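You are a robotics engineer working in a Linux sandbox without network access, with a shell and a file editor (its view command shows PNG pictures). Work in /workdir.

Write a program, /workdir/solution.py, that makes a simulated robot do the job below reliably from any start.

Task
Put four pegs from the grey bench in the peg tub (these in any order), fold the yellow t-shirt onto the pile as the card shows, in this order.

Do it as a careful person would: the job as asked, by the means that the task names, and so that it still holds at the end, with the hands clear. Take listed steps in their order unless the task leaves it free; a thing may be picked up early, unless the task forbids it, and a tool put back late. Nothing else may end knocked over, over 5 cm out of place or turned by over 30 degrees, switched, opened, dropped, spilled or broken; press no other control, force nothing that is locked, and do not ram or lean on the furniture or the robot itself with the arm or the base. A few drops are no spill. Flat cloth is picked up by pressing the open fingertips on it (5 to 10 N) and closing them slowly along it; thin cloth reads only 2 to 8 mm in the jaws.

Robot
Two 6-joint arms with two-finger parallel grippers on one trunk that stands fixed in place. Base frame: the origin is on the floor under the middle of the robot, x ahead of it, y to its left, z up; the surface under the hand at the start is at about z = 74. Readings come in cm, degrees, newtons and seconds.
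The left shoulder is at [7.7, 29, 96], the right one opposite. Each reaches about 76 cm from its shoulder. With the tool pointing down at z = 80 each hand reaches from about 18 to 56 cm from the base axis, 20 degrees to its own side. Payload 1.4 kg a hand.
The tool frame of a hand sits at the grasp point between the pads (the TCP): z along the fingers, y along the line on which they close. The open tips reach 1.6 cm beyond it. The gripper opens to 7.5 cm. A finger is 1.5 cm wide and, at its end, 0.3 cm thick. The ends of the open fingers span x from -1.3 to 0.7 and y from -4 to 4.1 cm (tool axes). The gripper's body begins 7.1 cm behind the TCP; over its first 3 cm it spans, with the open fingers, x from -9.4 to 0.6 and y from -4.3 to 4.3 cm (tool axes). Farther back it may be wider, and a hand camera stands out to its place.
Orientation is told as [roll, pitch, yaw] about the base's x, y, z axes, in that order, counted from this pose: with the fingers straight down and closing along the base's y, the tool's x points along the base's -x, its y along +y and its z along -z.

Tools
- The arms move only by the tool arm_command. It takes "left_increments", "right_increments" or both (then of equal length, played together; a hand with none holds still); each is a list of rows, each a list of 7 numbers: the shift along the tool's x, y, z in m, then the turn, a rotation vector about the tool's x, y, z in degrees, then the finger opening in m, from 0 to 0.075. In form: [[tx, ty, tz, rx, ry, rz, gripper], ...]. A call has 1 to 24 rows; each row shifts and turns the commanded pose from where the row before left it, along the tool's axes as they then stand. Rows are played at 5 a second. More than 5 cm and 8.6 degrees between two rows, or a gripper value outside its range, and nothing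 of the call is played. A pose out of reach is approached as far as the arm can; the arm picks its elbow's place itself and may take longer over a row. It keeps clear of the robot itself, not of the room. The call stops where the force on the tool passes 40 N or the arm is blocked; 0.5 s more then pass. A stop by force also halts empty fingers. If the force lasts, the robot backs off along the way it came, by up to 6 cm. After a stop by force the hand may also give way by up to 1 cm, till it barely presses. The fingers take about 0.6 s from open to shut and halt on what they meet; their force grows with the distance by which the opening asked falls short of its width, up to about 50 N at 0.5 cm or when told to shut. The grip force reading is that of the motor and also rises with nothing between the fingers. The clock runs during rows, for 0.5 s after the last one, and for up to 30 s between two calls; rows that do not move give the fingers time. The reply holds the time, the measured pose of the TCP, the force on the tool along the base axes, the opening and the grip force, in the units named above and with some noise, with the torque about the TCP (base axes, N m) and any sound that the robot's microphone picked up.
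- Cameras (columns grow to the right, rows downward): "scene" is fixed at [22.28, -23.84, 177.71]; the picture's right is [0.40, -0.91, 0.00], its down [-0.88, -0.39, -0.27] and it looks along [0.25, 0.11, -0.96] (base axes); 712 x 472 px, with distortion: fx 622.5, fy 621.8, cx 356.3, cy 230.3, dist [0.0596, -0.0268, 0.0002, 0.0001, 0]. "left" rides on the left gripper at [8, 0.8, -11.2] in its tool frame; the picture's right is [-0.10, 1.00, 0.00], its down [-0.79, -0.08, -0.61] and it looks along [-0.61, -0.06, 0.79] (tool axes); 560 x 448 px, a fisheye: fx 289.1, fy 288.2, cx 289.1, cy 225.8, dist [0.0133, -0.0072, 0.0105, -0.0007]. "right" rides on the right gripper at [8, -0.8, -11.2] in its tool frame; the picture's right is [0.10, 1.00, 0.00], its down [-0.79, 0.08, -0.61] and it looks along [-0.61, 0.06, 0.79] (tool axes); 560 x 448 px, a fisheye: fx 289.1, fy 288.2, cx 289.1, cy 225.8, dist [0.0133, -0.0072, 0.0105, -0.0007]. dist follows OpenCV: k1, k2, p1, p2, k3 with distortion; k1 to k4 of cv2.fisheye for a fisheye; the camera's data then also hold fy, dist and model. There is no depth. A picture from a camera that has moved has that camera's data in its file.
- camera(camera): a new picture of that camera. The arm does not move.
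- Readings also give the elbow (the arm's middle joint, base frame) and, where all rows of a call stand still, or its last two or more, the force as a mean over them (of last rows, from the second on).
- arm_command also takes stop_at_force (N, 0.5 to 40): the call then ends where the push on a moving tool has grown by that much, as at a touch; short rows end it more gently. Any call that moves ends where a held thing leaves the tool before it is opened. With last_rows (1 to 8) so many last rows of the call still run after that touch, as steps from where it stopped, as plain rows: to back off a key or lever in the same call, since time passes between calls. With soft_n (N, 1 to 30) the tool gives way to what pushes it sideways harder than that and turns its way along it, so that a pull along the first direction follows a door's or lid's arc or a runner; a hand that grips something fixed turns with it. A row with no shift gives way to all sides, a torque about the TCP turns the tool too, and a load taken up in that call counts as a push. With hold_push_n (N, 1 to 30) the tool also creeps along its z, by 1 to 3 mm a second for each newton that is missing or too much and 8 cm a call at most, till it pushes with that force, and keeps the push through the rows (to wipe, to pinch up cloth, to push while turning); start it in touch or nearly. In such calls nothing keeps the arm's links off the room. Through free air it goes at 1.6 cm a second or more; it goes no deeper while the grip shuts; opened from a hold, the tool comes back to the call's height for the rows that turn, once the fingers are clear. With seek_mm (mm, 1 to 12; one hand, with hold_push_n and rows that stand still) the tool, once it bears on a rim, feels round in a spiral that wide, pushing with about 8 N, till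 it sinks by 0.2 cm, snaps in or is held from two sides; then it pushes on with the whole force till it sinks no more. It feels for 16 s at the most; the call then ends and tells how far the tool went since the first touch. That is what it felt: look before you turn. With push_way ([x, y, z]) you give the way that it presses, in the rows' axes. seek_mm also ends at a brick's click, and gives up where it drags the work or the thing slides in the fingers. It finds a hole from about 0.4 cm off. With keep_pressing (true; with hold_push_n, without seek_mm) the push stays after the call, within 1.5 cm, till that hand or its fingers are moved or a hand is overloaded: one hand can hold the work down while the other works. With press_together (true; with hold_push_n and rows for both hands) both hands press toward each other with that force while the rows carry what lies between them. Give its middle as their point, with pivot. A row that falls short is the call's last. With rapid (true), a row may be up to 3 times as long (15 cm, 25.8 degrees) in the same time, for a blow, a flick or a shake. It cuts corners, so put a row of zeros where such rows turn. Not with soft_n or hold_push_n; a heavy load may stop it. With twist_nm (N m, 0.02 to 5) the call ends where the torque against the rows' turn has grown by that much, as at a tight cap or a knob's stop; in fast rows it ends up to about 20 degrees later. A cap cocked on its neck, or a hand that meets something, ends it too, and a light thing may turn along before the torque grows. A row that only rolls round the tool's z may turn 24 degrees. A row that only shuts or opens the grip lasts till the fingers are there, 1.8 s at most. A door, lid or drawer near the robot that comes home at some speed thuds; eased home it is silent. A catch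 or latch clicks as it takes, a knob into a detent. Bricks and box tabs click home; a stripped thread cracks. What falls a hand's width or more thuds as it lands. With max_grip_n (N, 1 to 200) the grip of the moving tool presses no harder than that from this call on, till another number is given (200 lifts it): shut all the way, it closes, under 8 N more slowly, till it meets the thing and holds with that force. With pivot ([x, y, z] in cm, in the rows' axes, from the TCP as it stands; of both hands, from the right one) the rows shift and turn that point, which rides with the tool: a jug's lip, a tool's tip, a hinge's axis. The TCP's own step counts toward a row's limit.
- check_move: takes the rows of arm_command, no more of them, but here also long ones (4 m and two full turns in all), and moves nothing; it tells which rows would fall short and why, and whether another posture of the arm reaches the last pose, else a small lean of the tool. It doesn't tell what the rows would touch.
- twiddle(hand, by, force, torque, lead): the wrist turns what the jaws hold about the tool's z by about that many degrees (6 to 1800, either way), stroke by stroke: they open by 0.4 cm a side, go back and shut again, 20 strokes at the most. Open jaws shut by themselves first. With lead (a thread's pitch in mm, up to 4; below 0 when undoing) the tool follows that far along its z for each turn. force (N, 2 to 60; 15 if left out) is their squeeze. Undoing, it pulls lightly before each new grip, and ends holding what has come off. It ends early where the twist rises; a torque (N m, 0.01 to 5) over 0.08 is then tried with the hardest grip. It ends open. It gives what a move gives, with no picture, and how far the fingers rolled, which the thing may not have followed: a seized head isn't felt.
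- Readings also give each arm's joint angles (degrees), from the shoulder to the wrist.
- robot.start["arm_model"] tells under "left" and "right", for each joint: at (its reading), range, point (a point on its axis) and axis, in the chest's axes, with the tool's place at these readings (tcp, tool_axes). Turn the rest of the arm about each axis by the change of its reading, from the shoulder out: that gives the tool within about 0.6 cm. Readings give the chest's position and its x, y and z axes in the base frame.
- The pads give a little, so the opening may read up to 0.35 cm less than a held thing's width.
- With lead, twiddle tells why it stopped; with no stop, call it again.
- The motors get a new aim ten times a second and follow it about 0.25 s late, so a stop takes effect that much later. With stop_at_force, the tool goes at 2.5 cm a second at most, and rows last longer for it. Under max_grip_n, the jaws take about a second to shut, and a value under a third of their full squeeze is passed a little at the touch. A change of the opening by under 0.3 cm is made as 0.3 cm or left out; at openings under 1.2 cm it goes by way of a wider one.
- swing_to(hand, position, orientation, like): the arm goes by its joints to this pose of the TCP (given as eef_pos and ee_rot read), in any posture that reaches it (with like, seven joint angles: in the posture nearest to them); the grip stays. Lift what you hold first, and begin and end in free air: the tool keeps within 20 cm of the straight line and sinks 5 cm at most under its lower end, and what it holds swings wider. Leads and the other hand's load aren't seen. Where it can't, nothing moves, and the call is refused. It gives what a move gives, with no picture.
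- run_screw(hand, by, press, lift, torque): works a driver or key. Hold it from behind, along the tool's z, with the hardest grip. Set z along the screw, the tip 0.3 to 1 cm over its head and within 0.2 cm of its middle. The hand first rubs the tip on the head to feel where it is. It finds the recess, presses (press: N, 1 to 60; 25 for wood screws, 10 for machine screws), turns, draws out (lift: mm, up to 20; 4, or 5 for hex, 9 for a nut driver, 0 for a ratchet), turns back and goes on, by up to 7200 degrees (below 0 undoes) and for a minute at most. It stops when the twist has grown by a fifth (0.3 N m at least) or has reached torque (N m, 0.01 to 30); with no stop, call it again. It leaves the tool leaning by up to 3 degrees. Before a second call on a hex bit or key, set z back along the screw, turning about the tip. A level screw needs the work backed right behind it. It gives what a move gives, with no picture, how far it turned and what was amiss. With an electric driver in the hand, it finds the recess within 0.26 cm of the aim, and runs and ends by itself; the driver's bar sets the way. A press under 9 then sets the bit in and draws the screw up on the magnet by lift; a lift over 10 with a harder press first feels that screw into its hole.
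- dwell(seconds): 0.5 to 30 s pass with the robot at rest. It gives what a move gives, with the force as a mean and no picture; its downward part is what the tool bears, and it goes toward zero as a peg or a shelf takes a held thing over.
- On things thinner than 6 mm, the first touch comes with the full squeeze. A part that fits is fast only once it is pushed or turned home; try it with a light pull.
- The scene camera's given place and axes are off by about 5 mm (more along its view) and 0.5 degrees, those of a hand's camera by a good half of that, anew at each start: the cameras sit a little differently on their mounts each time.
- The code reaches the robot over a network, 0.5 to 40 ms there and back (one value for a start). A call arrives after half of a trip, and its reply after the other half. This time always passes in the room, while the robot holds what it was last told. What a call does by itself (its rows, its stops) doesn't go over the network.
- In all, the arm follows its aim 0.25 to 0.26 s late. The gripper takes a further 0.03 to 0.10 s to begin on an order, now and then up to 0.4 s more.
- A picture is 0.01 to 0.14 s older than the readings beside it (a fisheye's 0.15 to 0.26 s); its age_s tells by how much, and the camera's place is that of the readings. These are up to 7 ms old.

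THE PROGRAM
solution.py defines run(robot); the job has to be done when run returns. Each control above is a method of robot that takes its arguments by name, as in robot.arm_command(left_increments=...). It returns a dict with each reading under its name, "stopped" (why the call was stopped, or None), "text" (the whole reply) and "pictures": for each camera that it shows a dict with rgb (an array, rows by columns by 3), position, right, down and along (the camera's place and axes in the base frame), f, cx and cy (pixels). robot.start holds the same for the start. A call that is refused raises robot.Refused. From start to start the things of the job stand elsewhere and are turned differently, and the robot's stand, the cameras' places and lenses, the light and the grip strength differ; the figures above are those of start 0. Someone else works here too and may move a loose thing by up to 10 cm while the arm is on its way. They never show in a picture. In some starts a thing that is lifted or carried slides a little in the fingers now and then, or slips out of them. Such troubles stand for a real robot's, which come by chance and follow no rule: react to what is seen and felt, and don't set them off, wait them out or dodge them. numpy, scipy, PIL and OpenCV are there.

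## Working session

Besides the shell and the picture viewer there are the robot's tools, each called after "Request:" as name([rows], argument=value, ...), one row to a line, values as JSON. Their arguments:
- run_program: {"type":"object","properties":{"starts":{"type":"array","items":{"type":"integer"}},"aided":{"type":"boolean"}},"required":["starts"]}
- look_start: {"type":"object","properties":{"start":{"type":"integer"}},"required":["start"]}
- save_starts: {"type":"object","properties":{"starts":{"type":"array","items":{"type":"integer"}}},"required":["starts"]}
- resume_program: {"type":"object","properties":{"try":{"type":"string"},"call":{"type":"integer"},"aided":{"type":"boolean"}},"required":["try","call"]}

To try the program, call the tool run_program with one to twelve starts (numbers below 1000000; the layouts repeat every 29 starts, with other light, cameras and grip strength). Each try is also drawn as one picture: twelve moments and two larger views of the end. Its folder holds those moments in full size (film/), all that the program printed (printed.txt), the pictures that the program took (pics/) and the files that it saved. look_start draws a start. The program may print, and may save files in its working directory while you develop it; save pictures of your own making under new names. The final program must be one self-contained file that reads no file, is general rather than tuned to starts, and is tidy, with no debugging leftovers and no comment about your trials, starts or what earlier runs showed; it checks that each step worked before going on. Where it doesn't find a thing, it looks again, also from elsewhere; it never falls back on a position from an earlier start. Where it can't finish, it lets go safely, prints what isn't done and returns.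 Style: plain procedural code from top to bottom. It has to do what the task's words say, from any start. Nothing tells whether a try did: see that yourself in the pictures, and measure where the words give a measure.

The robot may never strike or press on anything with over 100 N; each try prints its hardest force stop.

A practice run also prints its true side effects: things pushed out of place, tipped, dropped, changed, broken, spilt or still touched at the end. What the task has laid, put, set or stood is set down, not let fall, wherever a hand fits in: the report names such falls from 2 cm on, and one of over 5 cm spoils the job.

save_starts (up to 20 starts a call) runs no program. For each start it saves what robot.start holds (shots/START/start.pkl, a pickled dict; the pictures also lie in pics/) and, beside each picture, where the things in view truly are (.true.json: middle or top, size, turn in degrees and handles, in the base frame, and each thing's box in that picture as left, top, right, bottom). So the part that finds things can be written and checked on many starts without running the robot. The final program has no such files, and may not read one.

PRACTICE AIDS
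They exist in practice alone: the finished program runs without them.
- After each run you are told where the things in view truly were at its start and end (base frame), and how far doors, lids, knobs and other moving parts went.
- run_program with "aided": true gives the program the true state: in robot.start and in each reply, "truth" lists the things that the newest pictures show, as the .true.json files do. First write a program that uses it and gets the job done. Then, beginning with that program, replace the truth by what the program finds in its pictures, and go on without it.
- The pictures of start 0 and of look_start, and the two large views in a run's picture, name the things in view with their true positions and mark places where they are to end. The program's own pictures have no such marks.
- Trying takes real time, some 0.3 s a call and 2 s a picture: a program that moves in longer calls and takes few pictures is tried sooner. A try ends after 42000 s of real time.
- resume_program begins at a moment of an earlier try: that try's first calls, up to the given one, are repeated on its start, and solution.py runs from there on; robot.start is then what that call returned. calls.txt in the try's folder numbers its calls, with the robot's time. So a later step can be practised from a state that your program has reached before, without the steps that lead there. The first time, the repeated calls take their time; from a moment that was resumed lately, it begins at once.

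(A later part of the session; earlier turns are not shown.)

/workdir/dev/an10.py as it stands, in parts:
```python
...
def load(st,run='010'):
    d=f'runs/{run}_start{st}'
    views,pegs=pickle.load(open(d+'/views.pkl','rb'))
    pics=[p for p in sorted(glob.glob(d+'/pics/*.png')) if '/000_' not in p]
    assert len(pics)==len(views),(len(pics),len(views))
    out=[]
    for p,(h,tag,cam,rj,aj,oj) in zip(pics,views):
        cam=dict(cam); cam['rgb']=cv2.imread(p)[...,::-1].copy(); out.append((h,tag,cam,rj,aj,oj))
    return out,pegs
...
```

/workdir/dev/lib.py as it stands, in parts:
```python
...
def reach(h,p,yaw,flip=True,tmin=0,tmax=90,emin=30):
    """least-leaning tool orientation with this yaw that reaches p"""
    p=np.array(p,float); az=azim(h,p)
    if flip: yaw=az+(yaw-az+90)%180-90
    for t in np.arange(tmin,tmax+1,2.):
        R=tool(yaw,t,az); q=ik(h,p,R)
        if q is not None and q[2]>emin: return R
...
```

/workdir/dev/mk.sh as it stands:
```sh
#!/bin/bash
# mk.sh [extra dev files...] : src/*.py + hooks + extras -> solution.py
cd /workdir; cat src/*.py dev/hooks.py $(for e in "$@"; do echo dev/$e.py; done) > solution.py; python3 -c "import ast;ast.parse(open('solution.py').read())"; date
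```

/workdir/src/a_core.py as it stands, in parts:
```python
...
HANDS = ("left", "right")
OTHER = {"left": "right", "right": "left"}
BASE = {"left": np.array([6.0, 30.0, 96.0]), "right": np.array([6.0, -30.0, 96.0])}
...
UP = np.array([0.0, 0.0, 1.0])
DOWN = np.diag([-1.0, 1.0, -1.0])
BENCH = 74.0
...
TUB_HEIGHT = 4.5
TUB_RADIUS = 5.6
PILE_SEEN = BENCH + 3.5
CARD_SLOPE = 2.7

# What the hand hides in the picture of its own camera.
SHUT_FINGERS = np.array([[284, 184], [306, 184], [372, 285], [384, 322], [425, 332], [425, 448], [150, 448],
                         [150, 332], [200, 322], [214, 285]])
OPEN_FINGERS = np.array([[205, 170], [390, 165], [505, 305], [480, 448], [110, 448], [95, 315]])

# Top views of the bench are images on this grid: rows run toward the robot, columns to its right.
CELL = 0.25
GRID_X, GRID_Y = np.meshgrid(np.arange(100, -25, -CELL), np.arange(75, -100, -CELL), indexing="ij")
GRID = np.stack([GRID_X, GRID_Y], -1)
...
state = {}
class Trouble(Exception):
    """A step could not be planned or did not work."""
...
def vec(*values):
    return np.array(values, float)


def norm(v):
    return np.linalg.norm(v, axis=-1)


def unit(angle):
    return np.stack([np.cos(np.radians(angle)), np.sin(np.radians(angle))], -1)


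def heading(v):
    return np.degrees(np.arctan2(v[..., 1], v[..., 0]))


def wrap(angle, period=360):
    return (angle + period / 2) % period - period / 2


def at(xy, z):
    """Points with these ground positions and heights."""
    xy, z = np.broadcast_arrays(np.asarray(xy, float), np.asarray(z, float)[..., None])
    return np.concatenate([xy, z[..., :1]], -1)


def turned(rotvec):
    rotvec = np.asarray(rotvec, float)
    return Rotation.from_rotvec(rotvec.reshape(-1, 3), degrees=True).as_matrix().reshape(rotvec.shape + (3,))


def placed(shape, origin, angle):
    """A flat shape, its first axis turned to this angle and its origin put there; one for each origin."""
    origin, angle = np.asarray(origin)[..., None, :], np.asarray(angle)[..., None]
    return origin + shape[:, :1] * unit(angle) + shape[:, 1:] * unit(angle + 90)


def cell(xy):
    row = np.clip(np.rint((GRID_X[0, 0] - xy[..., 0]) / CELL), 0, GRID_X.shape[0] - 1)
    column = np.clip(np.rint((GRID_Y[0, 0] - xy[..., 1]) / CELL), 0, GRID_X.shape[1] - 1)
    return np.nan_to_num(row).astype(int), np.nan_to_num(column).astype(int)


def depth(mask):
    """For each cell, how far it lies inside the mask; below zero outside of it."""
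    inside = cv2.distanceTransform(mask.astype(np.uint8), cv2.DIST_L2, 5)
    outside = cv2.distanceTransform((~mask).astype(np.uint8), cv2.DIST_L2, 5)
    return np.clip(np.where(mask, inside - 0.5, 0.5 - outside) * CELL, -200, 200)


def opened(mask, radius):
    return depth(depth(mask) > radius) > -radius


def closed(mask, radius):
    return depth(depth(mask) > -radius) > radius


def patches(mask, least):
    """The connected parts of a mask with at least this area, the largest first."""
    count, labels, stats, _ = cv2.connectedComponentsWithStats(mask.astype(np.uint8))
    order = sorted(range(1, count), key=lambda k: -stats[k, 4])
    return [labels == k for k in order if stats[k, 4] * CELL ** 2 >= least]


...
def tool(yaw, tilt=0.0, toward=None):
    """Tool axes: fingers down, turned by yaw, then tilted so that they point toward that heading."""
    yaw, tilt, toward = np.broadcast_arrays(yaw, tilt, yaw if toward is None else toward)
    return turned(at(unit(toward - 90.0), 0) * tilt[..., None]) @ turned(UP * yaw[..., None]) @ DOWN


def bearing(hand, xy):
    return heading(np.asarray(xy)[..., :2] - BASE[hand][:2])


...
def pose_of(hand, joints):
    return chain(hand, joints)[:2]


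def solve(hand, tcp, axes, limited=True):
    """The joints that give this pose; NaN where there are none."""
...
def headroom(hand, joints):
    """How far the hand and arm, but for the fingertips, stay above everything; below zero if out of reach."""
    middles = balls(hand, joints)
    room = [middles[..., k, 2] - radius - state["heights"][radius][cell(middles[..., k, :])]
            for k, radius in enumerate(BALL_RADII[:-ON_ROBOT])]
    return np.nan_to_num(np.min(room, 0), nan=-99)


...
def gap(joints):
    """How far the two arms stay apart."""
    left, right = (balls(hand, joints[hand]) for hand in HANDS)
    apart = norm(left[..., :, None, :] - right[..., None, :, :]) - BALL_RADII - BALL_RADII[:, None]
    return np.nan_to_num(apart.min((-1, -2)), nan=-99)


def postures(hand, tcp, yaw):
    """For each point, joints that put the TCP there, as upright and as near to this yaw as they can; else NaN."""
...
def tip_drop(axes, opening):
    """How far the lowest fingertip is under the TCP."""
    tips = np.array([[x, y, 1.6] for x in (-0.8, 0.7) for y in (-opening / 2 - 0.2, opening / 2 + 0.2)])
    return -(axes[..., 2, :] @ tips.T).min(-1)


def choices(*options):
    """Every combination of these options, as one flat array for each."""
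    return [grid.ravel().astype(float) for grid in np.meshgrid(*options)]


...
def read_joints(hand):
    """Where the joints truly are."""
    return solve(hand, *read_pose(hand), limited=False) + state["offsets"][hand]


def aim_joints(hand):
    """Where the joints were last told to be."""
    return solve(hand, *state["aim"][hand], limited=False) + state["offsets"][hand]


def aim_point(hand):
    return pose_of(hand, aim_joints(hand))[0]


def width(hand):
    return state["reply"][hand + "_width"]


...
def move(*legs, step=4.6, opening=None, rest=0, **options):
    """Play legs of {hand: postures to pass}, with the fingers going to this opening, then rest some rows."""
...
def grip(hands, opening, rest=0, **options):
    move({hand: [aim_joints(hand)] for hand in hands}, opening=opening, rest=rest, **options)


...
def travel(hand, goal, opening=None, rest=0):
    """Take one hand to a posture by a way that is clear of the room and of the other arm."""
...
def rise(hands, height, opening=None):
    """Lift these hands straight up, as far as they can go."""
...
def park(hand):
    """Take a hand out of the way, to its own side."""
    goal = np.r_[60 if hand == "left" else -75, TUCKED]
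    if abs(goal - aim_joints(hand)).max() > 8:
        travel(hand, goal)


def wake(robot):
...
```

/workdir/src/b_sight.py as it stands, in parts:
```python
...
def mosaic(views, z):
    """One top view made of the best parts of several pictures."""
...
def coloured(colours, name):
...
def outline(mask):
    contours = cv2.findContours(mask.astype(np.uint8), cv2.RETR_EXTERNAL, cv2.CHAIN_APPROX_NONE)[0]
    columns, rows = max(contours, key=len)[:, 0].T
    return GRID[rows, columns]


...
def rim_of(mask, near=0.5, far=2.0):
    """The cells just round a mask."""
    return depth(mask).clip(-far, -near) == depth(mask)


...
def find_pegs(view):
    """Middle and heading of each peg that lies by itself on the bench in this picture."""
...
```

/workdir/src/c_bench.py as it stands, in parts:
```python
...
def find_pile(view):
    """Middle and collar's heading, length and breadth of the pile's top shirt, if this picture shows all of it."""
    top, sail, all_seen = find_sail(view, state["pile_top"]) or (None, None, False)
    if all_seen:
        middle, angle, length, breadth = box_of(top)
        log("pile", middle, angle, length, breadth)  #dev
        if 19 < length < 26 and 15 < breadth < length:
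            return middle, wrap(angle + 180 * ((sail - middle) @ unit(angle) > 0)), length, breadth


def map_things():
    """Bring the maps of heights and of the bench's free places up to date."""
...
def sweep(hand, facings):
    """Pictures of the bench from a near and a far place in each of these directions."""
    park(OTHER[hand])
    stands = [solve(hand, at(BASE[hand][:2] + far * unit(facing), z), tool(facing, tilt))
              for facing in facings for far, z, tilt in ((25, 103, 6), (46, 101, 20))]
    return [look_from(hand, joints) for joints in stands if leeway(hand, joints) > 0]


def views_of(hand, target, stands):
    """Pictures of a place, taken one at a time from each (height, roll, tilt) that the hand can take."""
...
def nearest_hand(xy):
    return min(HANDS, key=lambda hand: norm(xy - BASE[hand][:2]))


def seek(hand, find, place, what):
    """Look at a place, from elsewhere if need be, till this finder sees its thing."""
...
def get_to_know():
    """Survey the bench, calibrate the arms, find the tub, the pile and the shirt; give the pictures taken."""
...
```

```bash
cd /workdir; cat > src/d_pegs.py <<'E'
# ---------------------------------------------------------------- the pegs and their tub

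def drop_ways(hand, held, axes, yaw, count):
    """Postures over the tub and in it that lay the peg level, for grips with the TCP this far from under the peg."""
    facing = bearing(hand, state["tub"])
    spot = at(state["tub"] + (-1) ** count * 1.1 * unit(facing + 90), BENCH + 0.7 + 0.8 * min(count, 2))
    spin = turned(UP * (facing - yaw)[..., None])
    tcp = spot + (spin @ held[..., None])[..., 0]
    return np.stack([solve(hand, tcp + height * UP, spin @ axes) for height in (5, 0)], -2)


def plan_peg(hand, peg, angle, count):
    """The cost of the best grip on a peg, its postures over and at the peg, and the grip as drop_ways takes it."""
    flip, twist, lean, side, shift = choices((0, 180), (0, 15, -15, 30, -30, 45, -45), np.arange(-48, 49, 4),
                                             (0, 10, -10, 20, -20), (0, 1.3, -1.3))
    yaw = angle + flip + twist
    axes = turned(at(unit(yaw), 0) * side[:, None]) @ tool(yaw, lean)
    pads = peg + shift[:, None] * unit(angle)
    tcp = at(pads - axes[:, :2, 2], BENCH + 0.3 + tip_drop(axes, PEG_OPENING))
    held = tcp - at(peg, BENCH)
    ways = np.concatenate([np.stack([solve(hand, tcp + height * UP, axes) for height in (4, 0)], 1),
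                           drop_ways(hand, held, axes, yaw, count)], 1)
    on_cloth = np.max([depth(state["shirt"])[cell(pads + way * unit(yaw + 90))] for way in (-2, 2)], 0)
    cost = 0.6 * abs(twist) + 0.3 * abs(lean) + 1.2 * abs(side) + 6 * abs(shift) + 10 * np.clip(on_cloth + 1, 0, 2)
    cost += 15 * np.clip(0.5 - headroom(hand, ways).min(1), 0, None) + 0.5 * np.clip(45 - ways[..., 2], 0, None).max(1)
    best = np.nan_to_num(cost, nan=np.inf).argmin()
    return np.nan_to_num(cost[best], nan=np.inf), ways[best, :2], (held[best], axes[best], yaw[best])


def peg_near(place):
    """A finder for the peg that lies at a place."""
    def find(view):
        pegs = [peg for peg in find_pegs(view) if norm(peg[0] - place) < 3]
        return min(pegs, key=lambda peg: norm(peg[0] - place), default=None)
    return find


def stow_peg(peg, angle, count):
    """Take the peg that was seen here and lay it in the tub, which holds so many already."""
    hand = min(HANDS, key=lambda hand: plan_peg(hand, peg, angle, count)[0])
    peg, angle = seek(hand, peg_near(peg), peg, "a peg")
    cost, (over, down), held = plan_peg(hand, peg, angle, count)
    log("peg", hand, peg, angle, cost, [t["centre"] for t in true("peg") if norm(t["centre"][:2] - peg) < 3])  #dev
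    if cost > 150:
        raise Trouble("a peg is out of reach")
    travel(hand, over, opening=PEG_OPENING)
    move({hand: [down]}, step=2, rest=1)
    grip([hand], 0)
    log("took", width(hand), pose_of(hand, read_joints(hand))[0] - aim_point(hand))  #dev
    if not 1.0 < width(hand) < 2.5:
        raise Trouble("a peg was missed")
    move({hand: [over]})
    try:
        state["tub"] = seek(hand, find_tub, state["tub"], "the tub")
        log("tub", state["tub"], width(hand), [t["centre"] for t in true("peg tub")])  #dev
        map_things()
        above, inside = drop_ways(hand, *held, count)
        if width(hand) < 1.0 or np.isnan([above, inside]).any():
            raise Trouble("a peg could not be brought to the tub")
        travel(hand, above)
    except Trouble:
        if width(hand) > 1.0:
            travel(hand, over)
            move({hand: [down]}, step=2)
        raise
    move({hand: [inside]}, step=2, rest=1)
    grip([hand], width(hand) + 0.9, rest=1)
    move({hand: [above]}, step=3)


def loose_pegs(views):
    """The pegs that these pictures show on the bench, those seen most often first."""
    seen = [peg for view in views for peg in find_pegs(view) if state["free_of_tub"][cell(peg[0])] > -1]
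    pegs = []
    while seen:
        groups = [[other for other in seen if norm(other[0] - peg[0]) < 2.2] for peg in seen]
        best = max(range(len(seen)), key=lambda k: len(groups[k]))
        if len(groups[best]) > 1:
            pegs.append(seen[best])
        seen = [peg for peg in seen if norm(peg[0] - seen[best][0]) >= 2.2]
    return pegs


def stow_pegs(views):
    """Put the pegs in the tub, and look again till none is left on the bench."""
    count = 0
    for again in range(6):
        pegs = loose_pegs(views)
        log("pegs", count, *[peg[0] for peg in pegs])  #dev
        if count >= PEGS and not pegs:
            return
        count = min(count, max(PEGS - len(pegs), 0))
        for peg, angle in pegs:
            try:
                stow_peg(peg, angle, count)
                count += 1
            except Trouble as trouble:
                log("trouble", trouble)  #dev
                let_go()
        tub = state["tub"]
        views = sweep("left", (25, -10, -45)) + sweep("right", (50, 15, -20) if again % 2 else (35, 0))
        views += views_of(nearest_hand(tub), tub, ((100, 0, 0), (100, 60, 0)))
    raise Trouble("not all four pegs are in the tub")


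def slide_tub(goals, costs):
    """Take the tub by its rim, unturned and just off the bench, to the cheapest of these places that it can go to."""
    hand = nearest_hand(state["home"])
    start = seek(hand, find_tub, state["tub"], "the tub")
    side, turn, lean = choices((1, -1), (0, 15, -15, 30, -30), np.arange(0, 53, 4))
    yaw = bearing(hand, state["home"]) + turn
    axes = tool(yaw, lean)
    rim = at(side[:, None] * (TUB_RADIUS - 0.3) * unit(yaw + 90), BENCH + TUB_HEIGHT - 1.2) - 0.5 * axes[..., 2]
    paths = np.linspace(start, goals, 6, axis=1)
    room = np.minimum(state["free_of_tub"], -depth(state["shirt"]))[cell(paths)]
    clear = room.min(1) > np.minimum(room[:, [0, -1]].min(1), TUB_RADIUS + 1) - 0.5
    for goal in np.argsort(np.where(clear, costs, np.inf))[:min(clear.sum(), 60)]:
        tcp = at(paths[goal], 0) + rim[:, None]
        ways = np.stack([solve(hand, tcp + height * UP, axes[:, None]) for height in (0, 0.7, 5)], 1)
        cost = abs(turn) + 0.5 * lean + np.clip(40 - ways[..., 2], 0, None).max((1, 2))
        cost[headroom(hand, ways).min((1, 2)) < 0.3] = np.inf
        if np.isfinite(cost.min()):
            break
    else:
        raise Trouble("the tub has no free way")
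    down, carried, over = ways[cost.argmin()]
    travel(hand, over[0], opening=2.6)
    move({hand: down[:1]}, step=2, rest=1)
    grip([hand], 0, rest=2, max_grip_n=20)
    log("rim", hand, width(hand), start, goals[goal], turn[cost.argmin()], lean[cost.argmin()])  #dev
    try:
        move({hand: carried[:1]}, {hand: carried[1:]}, {hand: down[-1:]}, step=2.5, rest=1)
        state["tub"] = goals[goal]
    finally:
        grip([hand], 1.8, rest=1, max_grip_n=200)
        rise([hand], 6)
    state["tub"] = seek(hand, find_tub, state["tub"], "the tub")
    map_things()
    return norm(state["tub"] - goals[goal]) < 2


def clear_tub_from(area):
    """Set the tub aside if it stands near this area."""
    away = -depth(area)
    goals = GRID[::12, ::12][state["free_of_tub"][::12, ::12] > TUB_RADIUS + 3]
    goals = goals[(norm(goals - BASE[nearest_hand(state["home"])][:2]) < 62) & (goals[:, 0] > 28)]
    for _ in range(3):
        if away[cell(state["tub"])] > TUB_RADIUS + 5:
            return
        if slide_tub(goals, 0.15 * norm(goals - state["home"]) - np.minimum(away[cell(goals)], 20)):
            return


def put_tub_back():
    for _ in range(4):
        state["tub"] = seek(nearest_hand(state["home"]), find_tub, state["tub"], "the tub")
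        if norm(state["tub"] - state["home"]) < 2:
            return
        slide_tub(state["home"][None], 0)
    raise Trouble("the tub is not back in its place")


E
cat > src/e_cloth.py <<'E'
# ---------------------------------------------------------------- handling cloth

def see_shirt(hand=None):
    """Look till the whole shirt has been seen; keep its top view and give its colours."""
    views, target = [], GRID[state["shirt"]].mean(0)
    for attempt in range(7):
        stands = ((108, (0, 0, 0, 50, -50, 0, 0)[attempt], 0), (100, 0, 0))
        views += itertools.islice(views_of(hand or nearest_hand(target), target, stands), 1)
        if not views:
            views = sweep("left", (5, -40)) + sweep("right", (-50, -5, 40))
        colours, quality = mosaic(views, BENCH + 0.4)
        ground = (depth(state["bench"]) > -1.5) | (depth(closed(state["bench"], 15)) > 0) & (state["card"] < 5)
        found = patches(closed(coloured(colours, "yellow") & ground & (quality > 0), 0.4), 60)
        if not found:
            views += sweep("left", (5, -40)) + sweep("right", (-50, -5, 40))
            continue
        unseen = patches(rim_of(found[0], 0, 1.5) & ground & (quality < 0.25), 0.5)
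        if not unseen:
            break
        target = GRID[unseen[0]].mean(0)
    if not found:
        raise Trouble("the shirt is not on the bench")
    printed = (depth(found[0]) > -4) & ground & (colours[..., 2] - colours[..., 0] > 0.3) & (state["obstacles"] > 2)
    state["shirt"] = opened(ndimage.binary_fill_holes(found[0] | closed(printed | found[0], 0.6)), 0.4)
    state["shirt"] = patches(state["shirt"], 0)[0]
    map_things()
    keep(colours)  #dev
    return colours


def corners_of(mask):
    """The convex corners of a mask: their places, the headings that lead into them, and their angles."""
    edge = ndimage.gaussian_filter1d(outline(mask), 1.5, axis=0, mode="wrap")
    before, after = (np.roll(edge, shift, 0) - edge for shift in (10, -10))
    angle = abs(wrap(heading(before) - heading(after)))
    angle[~mask[cell(edge + (before + after) / 2)]] = 180
    sharp = (angle == ndimage.minimum_filter1d(angle, 25, mode="wrap")) & (angle < 140)
    return edge[sharp], heading(before + after)[sharp], angle[sharp]


def plan_pinch(hand, xy, yaw, surface=BENCH, fussy=0.5):
    """Cost and postures (over and on the cloth) of a pinch with level fingertips that closes across about this yaw."""
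    turn, lean = choices(np.arange(-180, 180, 7.5), np.arange(-45, 53, 2.5))
    axes = tool(yaw + turn, lean)
    tcp = at(xy - 1.6 * axes[:, :2, 2], surface + tip_drop(axes, PINCH))
    ways = np.stack([solve(hand, tcp + height * UP, axes) for height in (3.5, -PRESS)], 1)
    cost = fussy * abs(wrap(turn, 180)) + 0.1 * abs(turn) + 0.7 * abs(lean) + 0.5 * np.clip(35 - ways[:, 0, 2], 0, None)
    cost[headroom(hand, ways).min(1) < -0.5] = np.inf
    return cost.min(), ways[cost.argmin()]


def shifted(hand, shift):
    tcp, axes = pose_of(hand, aim_joints(hand))
    return solve(hand, tcp + shift, axes, limited=False)


def lag(hand):
    """How far the TCP stays off its aim."""
    return pose_of(hand, read_joints(hand))[0] - aim_point(hand)


def pinch(plans, opening=PINCH):
    """Press the open fingertips on the cloth and close them, harder and again where they come up empty."""
    for hand in plans:
        travel(hand, plans[hand][0], opening=opening)
    empty = list(plans)
    for attempt in range(3):
        move({hand: [plans[hand][1]] for hand in empty}, step=2, rest=1)
        for _ in range(3):
            off = {hand: lag(hand)[2] - PRESS - 0.3 * attempt for hand in empty}
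            log("press", *[lag(hand) for hand in empty])  #dev
            if max(map(abs, off.values())) < 0.35:
                break
            move({hand: [shifted(hand, UP * np.clip(off[hand], -0.7, 0.7))] for hand in empty}, rest=1)
        grip(empty, 0)
        log("shut", *[round(width(hand), 2) for hand in plans])  #dev
        empty = [hand for hand in plans if not holds(hand)]
        if not empty:
            return
        move({hand: [plans[hand][0]] for hand in empty}, opening=opening + 0.7 * (attempt + 1))
    raise Trouble("the cloth could not be pinched")


def holds(hand):
    return width(hand) > 0.1 and state["opening"][hand] == 0


def release(hands, opening=PINCH):
    grip(hands, opening, rest=1)
    rise(hands, 6)


def let_go():
    """Lower what the hands hold onto the bench, open them and lift them clear."""
    for hand in HANDS:
        try:
            if holds(hand):
                spots = GRID[::8, ::8][state["free"][::8, ::8] > 8]
                spots = spots[np.argsort(norm(spots - aim_point(hand)[:2]))[:150]]
                ways = postures(hand, at(spots, BENCH + 2.6), bearing(hand, spots))
                ways = ways[gap({hand: ways, OTHER[hand]: aim_joints(OTHER[hand])}) > 0]
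                if len(ways):
                    move({hand: ways[:1]}, step=3.5)
                release([hand])
            elif aim_point(hand)[2] < BENCH + 8:
                release([hand], max(width(hand), 2.5))
        except Trouble:
            continue


def yaw_of(hand):
    """The yaw of a hand, as postures takes it."""
    joints = aim_joints(hand)
    tcp, axes = pose_of(hand, joints)
    facing = bearing(hand, tcp)
    tilt = np.degrees(np.arctan2(axes[:2, 2] @ unit(facing), -axes[2, 2]))
    return heading((tool(facing, tilt) @ DOWN).T @ axes[:, 1] @ turned(UP * -facing).T) + facing - 90


def carry(paths, yaws, step=4.6, rest=0):
    """Take the hands along these lists of points, in step, turning them evenly to these yaws."""
    ways = {}
    for hand, path in paths.items():
        facing = bearing(hand, path)
        first = wrap(yaw_of(hand) - bearing(hand, aim_point(hand)))
        rolls = np.linspace(first, np.clip(wrap(yaws[hand] - facing[-1]), -105, 105), len(path) + 1)[1:]
        ways[hand] = postures(hand, path, facing + rolls)
        for share in (0.5, 0):
            ways[hand] = np.where(np.isnan(ways[hand]), postures(hand, path, facing + rolls * share), ways[hand])
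    both = {hand: ways.get(hand, aim_joints(hand)) for hand in HANDS}
    if gap(both).min() < -1:
        raise Trouble("the hands cannot take the cloth that way")
    move(ways, step=step, rest=rest)
    if not all(map(holds, paths)):
        raise Trouble("the cloth slipped")


def strain(hand, points):
    """How hard it is for a hand to work at these places on the bench: zero where it is easy."""
    far = norm(points - BASE[hand][:2])
    near_robot = np.clip(25 - points[..., 0], 0, None) * (abs(points[..., 1]) < 60)
    return 0.1 * np.clip(far - 56, 0, None) ** 2 + 3 * np.clip(far - 67, 0, None) + 0.3 * near_robot ** 2


def short_of(room, margin):
    return np.clip(margin - room, 0, None)


def sampled(headings, count=6000):
    """Places on the bench, spread evenly, each with one of these headings."""
    draw = np.random.default_rng(0)
    places = GRID[(state["free_of_tub"] > 1) & (norm(GRID) < 85)]
    return places[draw.integers(len(places), size=count)], draw.choice(headings, count)


def lay_path(end, trail, run, height):
    """Points from this high and this far toward the trailing heading down to the end of a lay."""
    shares = np.linspace(1, 0, 7)
    return at(end[..., None, :] + (run * unit(trail))[..., None, :] * shares[:, None], BENCH + 2.3 + height * shares)


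def best_lay(paths, cost):
    """Of the lays with these paths for the hands, the index of the cheapest that the arms can follow."""
    order = np.argsort(cost)
    for some in np.array_split(order[:1200], 8):
        ways = {hand: postures(hand, paths[hand][some], bearing(hand, paths[hand][some])) for hand in paths}
        able = np.all([~np.isnan(way).any((1, 2)) for way in ways.values()], 0)
        if len(ways) == 2:
            able &= gap(ways).min(1) > 2
        if able.any():
            return some[able.argmax()]
    raise Trouble("there is no room to lay the shirt out")


def hold_points(middles, trail, span):
    """Where the left and the right hand are, this far apart across the trailing heading, round these middles."""
    across = at(unit(90 + wrap(trail, 180)), 0)[..., None, :] * span / 2
    return {"left": middles + across, "right": middles - across}


def lift_to(points, yaws):
    """Lift the cloth, upward first and then over, till the hands are at these points."""
    shares = np.linspace(0, 1, 7)[1:, None] ** vec(1.6, 1.6, 0.9)
    carry({hand: aim_point(hand) + (points[hand] - aim_point(hand)) * shares for hand in points}, yaws)


def stretch():
    """Draw the hands apart till the cloth between them is taut; give the span that it has."""
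    for _ in range(16):
        across = aim_point("left") - aim_point("right")
        way = across / norm(across)
        held_back = (lag("right") - lag("left")) @ way
        log("span", norm(across), held_back)  #dev
        if held_back > 1.7 or norm(across) > 56:
            break
        carry({hand: (aim_point(hand) + way * side)[None] for hand, side in zip(HANDS, (1.5, -1.5))},
              {hand: yaw_of(hand) for hand in HANDS}, rest=1)
    return norm(across) - held_back - 0.5


# ---------------------------------------------------------------- spreading the shirt

def lay_by_one(corner, inward):
    """Hang the shirt from one corner and lay it down as a strip that both hands can reach."""
    spot = corner + 2.5 * unit(inward)
    park("left")
    plans = {hand: plan_pinch(hand, spot, inward, fussy=0.2) for hand in HANDS}
    hand = min(HANDS, key=lambda hand: plans[hand][0])
    if np.isinf(plans[hand][0]):
        raise Trouble("that corner is out of reach")
    end, trail = sampled(np.arange(-180, 180, 5.0))
    strip = placed(np.stack(choices(np.linspace(0, 48, 7), (-5, 5)), 1), end, trail)
    tips = strip[:, 0], strip[:, -1]
    cost = short_of(state["free"][cell(strip)], 5).sum(1) + 0.03 * abs(wrap(trail - 90, 180))
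    cost += np.minimum(strain("left", tips[0]) + strain("right", tips[1]), strain("right", tips[0]) + strain("left", tips[1]))
    cost -= 0.05 * np.minimum(state["free"][cell(strip)].min(1), 15)
    paths = lay_path(end, trail, 52, 53)
    best = best_lay({hand: paths}, cost)
    log("lay one", hand, spot, end[best], trail[best], cost[best])  #dev
    park(OTHER[hand])
    pinch({hand: plans[hand][1]})
    lift_to({hand: paths[best, 0]}, {hand: bearing(hand, paths[best, 0])})
    carry({hand: paths[best, 1:]}, {hand: bearing(hand, end[best])})
    release([hand])
    state["shirt"] = norm(GRID - strip[best].mean(0)) < 5
    return end[best][None]


def plan_lay(span):
    """Paths for both hands that lay out what hangs between them, with all of it left within reach."""
    end, trail = sampled(np.r_[-60:61:5.0, 120:241:5.0])
    sheet = np.stack(choices(np.linspace(0, 35, 5), np.linspace(-1, 1, 5)), 1)
    sheet[:, 1] *= np.interp(sheet[:, 0], (0, 35), (span / 2 + 2, 17))
    sheet = placed(sheet, end, trail)
    cost = short_of(state["free"][cell(sheet)], 3.5).sum(1) + 0.02 * abs(wrap(trail, 180))
    for middles, width_there in ((end, span), (end + 33 * unit(trail), 24)):
        for hand, points in hold_points(at(middles, 0)[:, None], trail, width_there).items():
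            cost += strain(hand, points[:, 0, :2])
    paths = hold_points(lay_path(end, trail, 38, 39), trail, span)
    best = best_lay(paths, cost)
    log("lay two", span, end[best], trail[best], cost[best])  #dev
    return {hand: paths[hand][best] for hand in HANDS}, trail[best]


def plan_pair(spots, yaws):
    """Pinches for the left and the right hand at these two places, in that order; None if they cannot be made."""
    plans = {hand: plan_pinch(hand, spot, yaw, fussy=0.3) for hand, spot, yaw in zip(HANDS, spots, yaws)}
    ways = {hand: plans[hand][1] for hand in HANDS}
    if all(np.isfinite(plan[0]) for plan in plans.values()) and gap(ways).min() > 1:
        return ways


def lay_by_two(plans, span):
    """Hang the shirt from two pinches about this far apart, draw it taut and lay it out; give where they were let go."""
    paths, trail = plan_lay(max(span, 40))
    hang = hold_points((paths["left"][:1] + paths["right"][:1]) / 2, trail, span - 3)
    pinch(plans)
    yaws = dict.fromkeys(HANDS, wrap(trail, 180))
    lift_to({hand: hang[hand][0] for hand in HANDS}, yaws)
    paths, trail = plan_lay(stretch())
    carry(paths, dict.fromkeys(HANDS, wrap(trail, 180)))
    release(HANDS)
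    ends = np.array([paths[hand][-1, :2] for hand in HANDS])
    state["shirt"] = norm(GRID - ends.mean(0) - 15 * unit(trail)) < 5
    return ends


def plan_spread():
    """Where to spread the shirt for folding: the middle of its hem and the heading of its collar."""
    hem, collar = sampled(np.arange(110, 251, 2.5), 30000)
    body = placed(np.stack(choices(np.linspace(0, 36, 5), (-15.5, 0, 15.5)), 1), hem, collar)
    sleeves = placed(np.array([[27, 20], [35, 23], [27, -20], [35, -23]]), hem, collar)
    neck = placed(np.array([[LENGTH, 9], [LENGTH, -9]]), hem, collar)
    cost = 3 * short_of(state["free_of_tub"][cell(np.concatenate([body, sleeves], 1))], 2).sum(1)
    cost += 0.6 * short_of(state["free_of_tub"][cell(neck)], 1.5).sum(1) + 0.02 * abs(collar - 180)
    cost += 0.3 * short_of(state["obstacles"][cell(np.concatenate([body, sleeves], 1))], 6).sum(1)
    work = np.concatenate([sleeves, placed(np.array([[2, 0], [2, 13], [2, -13], [40, 0]]), hem, collar)], 1)
    cost += 0.5 * np.minimum(strain("left", work), strain("right", work)).sum(1)
    paths = hold_points(lay_path(hem + 1.5 * unit(collar), collar, LENGTH, LENGTH), collar, HEM_SPAN)
    cost += sum(0.3 * strain(hand, paths[hand][:, -1, :2]) + 3 * short_of(paths[hand][:, 0, 0], 19) for hand in HANDS)
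    best = best_lay(paths, cost)
    log("spread at", hem[best], collar[best], cost[best])  #dev
    return hem[best], collar[best]


def find_hem():
    """The two corners of the hem and the heading from it toward the collar, if the hem lies open."""
    places, _, _ = corners_of(state["shirt"])
    inside = depth(state["shirt"])
    best = 0, None
    for first, second in itertools.permutations(places, 2):
        span, middle, collar = norm(second - first), (first + second) / 2, heading(second - first) + 90
        if BREADTH - 4.5 < span < BREADTH + 3:
            edge = np.stack(choices(0, np.linspace(-0.5, 0.5, 13) * span), 1)
            sides = [np.stack(choices(np.arange(2, 15, 2), side * span / 2), 1) for side in (-1, 1)]
            edge, *sides = (abs(inside[cell(placed(line, middle, collar))]) for line in (edge, *sides))
            filled = inside[cell(middle + 9 * unit(collar))] > 6
            score = 4 - edge.max() - min(side.mean() for side in sides) - 0.4 * max(side.mean() for side in sides)
            if filled and score > best[0]:
                best = score, (np.array([first, second]), collar)
    log("hem", best[0])  #dev
    return best[1]


def shows_print(colours, middle, collar):
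    """Whether the print shows on the chest of a shirt with its hem here."""
    along, across = ((GRID - middle) @ unit(collar + turn) for turn in (0, 90))
    chest = (along > 15) & (along < 30) & (abs(across) < 8) & (depth(state["shirt"]) > 0.3)
    return (chest & (colours[..., 2] > colours[..., 0])).sum() * CELL ** 2 > 4


def hem_spots(corners, collar):
    along = (corners[::-1] - corners) / norm(corners[1] - corners[0])
    return corners + along * (PINCH / 2 + 0.8) + 1.5 * unit(collar)


def turn_hem(plans):
    """Lay the hem down pointing away from the robot, so that the hands can change corners; give the new pinches."""
    end, trail = sampled(np.r_[70:91:5.0, -90:-69:5.0])
    sheet = placed(np.stack(choices(np.linspace(-2, 26, 5), (-16, 0, 16)), 1), end, trail)
    across = at(unit(trail + 90), 0)[:, None] * HEM_SPAN / 2 * np.random.default_rng(1).choice((-1, 1), (len(end), 1, 1))
    middles = lay_path(end, trail, 22, LENGTH)
    paths = {"left": middles + across, "right": middles - across}
    cost = short_of(state["free"][cell(sheet)], 3).sum(1) + 0.2 * abs(across[:, 0, 1])
    cost += sum(strain(hand, path[:, -1, :2]) for hand in HANDS for path in paths.values())
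    best = best_lay(paths, cost)
    log("turn hem", end[best], trail[best], across[best, 0], cost[best])  #dev
    pinch(plans)
    turn = wrap(heading(across[best, 0]) - 90)
    lift_to({hand: paths[hand][best, 0] for hand in HANDS}, dict.fromkeys(HANDS, turn))
    carry({hand: paths[hand][best, 1:] for hand in HANDS}, dict.fromkeys(HANDS, turn))
    release(HANDS)
    state["shirt"] = norm(GRID - end[best] - 5 * unit(trail[best])) < 5
    see_shirt()
    places = corners_of(state["shirt"])[0]
    corners = np.array([places[norm(places - end[best] - side * across[best, 0, :2] * 1.3).argmin()] for side in (-1, 1)])
    return plan_pair(hem_spots(corners, trail[best]), (-turn, -turn))


def lay_by_hem(corners, collar, face_up):
    """Take the shirt by the corners of its hem and spread it face down at the place for folding."""
    corners = corners if face_up else corners[::-1]
    turn = wrap(heading(corners[0] - corners[1]) - 90)
    log("by hem", face_up, turn)  #dev
    plans = plan_pair(hem_spots(corners, collar), (turn, turn)) if abs(turn) < 100 else None
    if plans is None:
        plans = plan_pair(hem_spots(corners[::-1], collar), (turn + 180, turn + 180))
        plans = plans and turn_hem(plans)
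    if plans is None:
        raise Trouble("the hem's corners are out of reach")
    hem, collar = state["spread"]
    middles = lay_path(hem + 1.5 * unit(collar), collar, LENGTH, LENGTH)
    yaws = dict.fromkeys(HANDS, collar - 180)
    pinch(plans)
    lift_to({hand: path[0] for hand, path in hold_points(middles, collar, HEM_SPAN - 5).items()}, yaws)
    span = stretch()
    carry(hold_points(middles, collar, span), yaws, step=3.5)
    release(HANDS)
    state["shirt"] = norm(GRID - hem - 20 * unit(collar)) < 5


def next_pair(held, clean):
    """Pinches at the two corners that should open the shirt further, their span, and which of them is a new one."""
    places, inward, _ = corners_of(state["shirt"])
    pairs = []
    for new, old in itertools.permutations(range(len(places)), 2):
        span = norm(places[new] - places[old])
        kept = norm(held - places[old])
        if len(held) == 2:
            score = abs((places[new] - held[0]) @ unit(heading(held[1] - held[0]) + 90)) + 0.2 * span
            score -= 2 * (kept - 4 * clean).clip(-4, None).min()
        else:
            score = span
        if span > 15:
            pairs.append((score, new, old, span))
    for _, new, old, span in sorted(pairs, reverse=True)[:6]:
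        order = sorted((new, old), key=lambda k: -places[k, 1])
        plans = plan_pair(places[order] + 2.3 * unit(inward[order]), inward[order])
        if plans:
            was_clean = clean[norm(held - places[old]).argmin()]
            return plans, span - 4, np.array([len(held) - 1.0 or 0.5 if k == new else was_clean for k in order])


def spread_shirt():
    """Open the shirt, corner by corner, till it lies flat and face down."""
    held, clean = None, None
    for attempt in range(12):
        colours = see_shirt()
        hem = find_hem()
        try:
            if hem:
                lay_by_hem(*hem, shows_print(colours, hem[0].mean(0), hem[1]))
                colours = see_shirt()
                hem = find_hem()
                if hem and not shows_print(colours, hem[0].mean(0), hem[1]):
                    return
                held = None
                continue
            pair = None if held is None else next_pair(held, clean)
            if pair:
                held, clean = lay_by_two(*pair[:2]), pair[2]
            else:
                places, inward, angles = corners_of(state["shirt"])
                awkward = np.minimum(strain("left", places), strain("right", places))
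                k = (angles + 5 * awkward + 60 * np.random.default_rng(attempt).random(len(angles)) * (attempt > 0)).argmin()
                held, clean = lay_by_one(places[k], inward[k]), np.zeros(1)
                state["shirt_height"] = 2
        except Trouble as trouble:
            log("trouble", trouble)  #dev
            held = None
            let_go()
    raise Trouble("the shirt could not be spread")


E
python3 - <<'E'
s=open('/workdir/src/a_core.py').read()
s=s.replace("CARD_SLOPE = 2.7\n","""CARD_SLOPE = 2.7
PEGS = 4
PEG_OPENING = 3.6
LENGTH, BREADTH = 44.0, 31.0
PINCH = 3.5
PRESS = 0.65
HEM_SPAN = 24.0
""")
open('/workdir/src/a_core.py','w').write(s)
E
cat > dev/hooks.py <<'E'


import time, pickle, zlib, traceback
T0 = time.time()
CALLS = [0]


def log(*a):
    with open('log.txt', 'a') as f:
        print(f"{CALLS[0]}:{state['reply'].get('time', 0):.0f}/{time.time()-T0:.0f}", *[str(np.round(x, 1).tolist()).replace(', ', ',') if isinstance(x, (np.ndarray, np.floating, float)) else x for x in a], file=f)


def true(name):
    return [t for t in state.get('truth') or state['reply'].get('truth') or [] if t['name'] == name]


def keep(colours):
    state['kept'] = n = state.get('kept', 0) + 1
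    t = (true('yellow t-shirt') or [{}])[0]
    log('seen', n, 'area', int(state['shirt'].sum() * CELL ** 2), t.get('lies_open'), t.get('top_z'))
    with open(f'top{n:02d}.pkl', 'wb') as f:
        f.write(zlib.compress(pickle.dumps((np.clip(np.exp(colours) * 130, 0, 255).astype(np.uint8), state['shirt'], t, CALLS[0]))))


def checkpoint(name):
    log('checkpoint', name)
    with open(f'ck_{name}.pkl', 'wb') as f:
        f.write(zlib.compress(pickle.dumps({k: (v.astype(np.float16) if k == 'card' else v) for k, v in state.items() if k not in ('robot', 'reply', 'views', 'heights', 'free', 'free_of_tub', 'obstacles')})))


class Counted:
    def __init__(s, robot): s.r = robot; s.start = robot.start; s.Refused = robot.Refused
    def __getattr__(s, name):
        def call(**k):
            CALLS[0] += 1
            return getattr(s.r, name)(**k)
        return call
E
cat > dev/x2.py <<'E'


def run(robot):
    wake(Counted(robot))
    try:
        views = get_to_know()
        state["home"] = state["tub"]
        log("tub", state["tub"], "pile", *state["pile"], state["pile_top"])
        stow_pegs(views)
        state["spread"] = plan_spread()
        area = np.zeros(GRID_X.shape, np.uint8)
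        rows, columns = cell(placed(np.array([[-2, 17], [LENGTH, 28], [LENGTH, -28], [-2, -17]]), *state["spread"]))
        clear_tub_from(cv2.fillPoly(area, [np.stack([columns, rows], 1)], 1) > 0)
        checkpoint("pegs")
        if STAGE > 0:
            spread_shirt()
            checkpoint("flat")
        else:
            put_tub_back()
    except Exception:
        log(traceback.format_exc())
    pickle.dump(state.get("views"), open("views.pkl", "wb"))
E
echo "STAGE = 0" > dev/s0.py; echo "STAGE = 1" > dev/s1.py; dev/mk.sh x2 s0
```

```text
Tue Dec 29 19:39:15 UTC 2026
```

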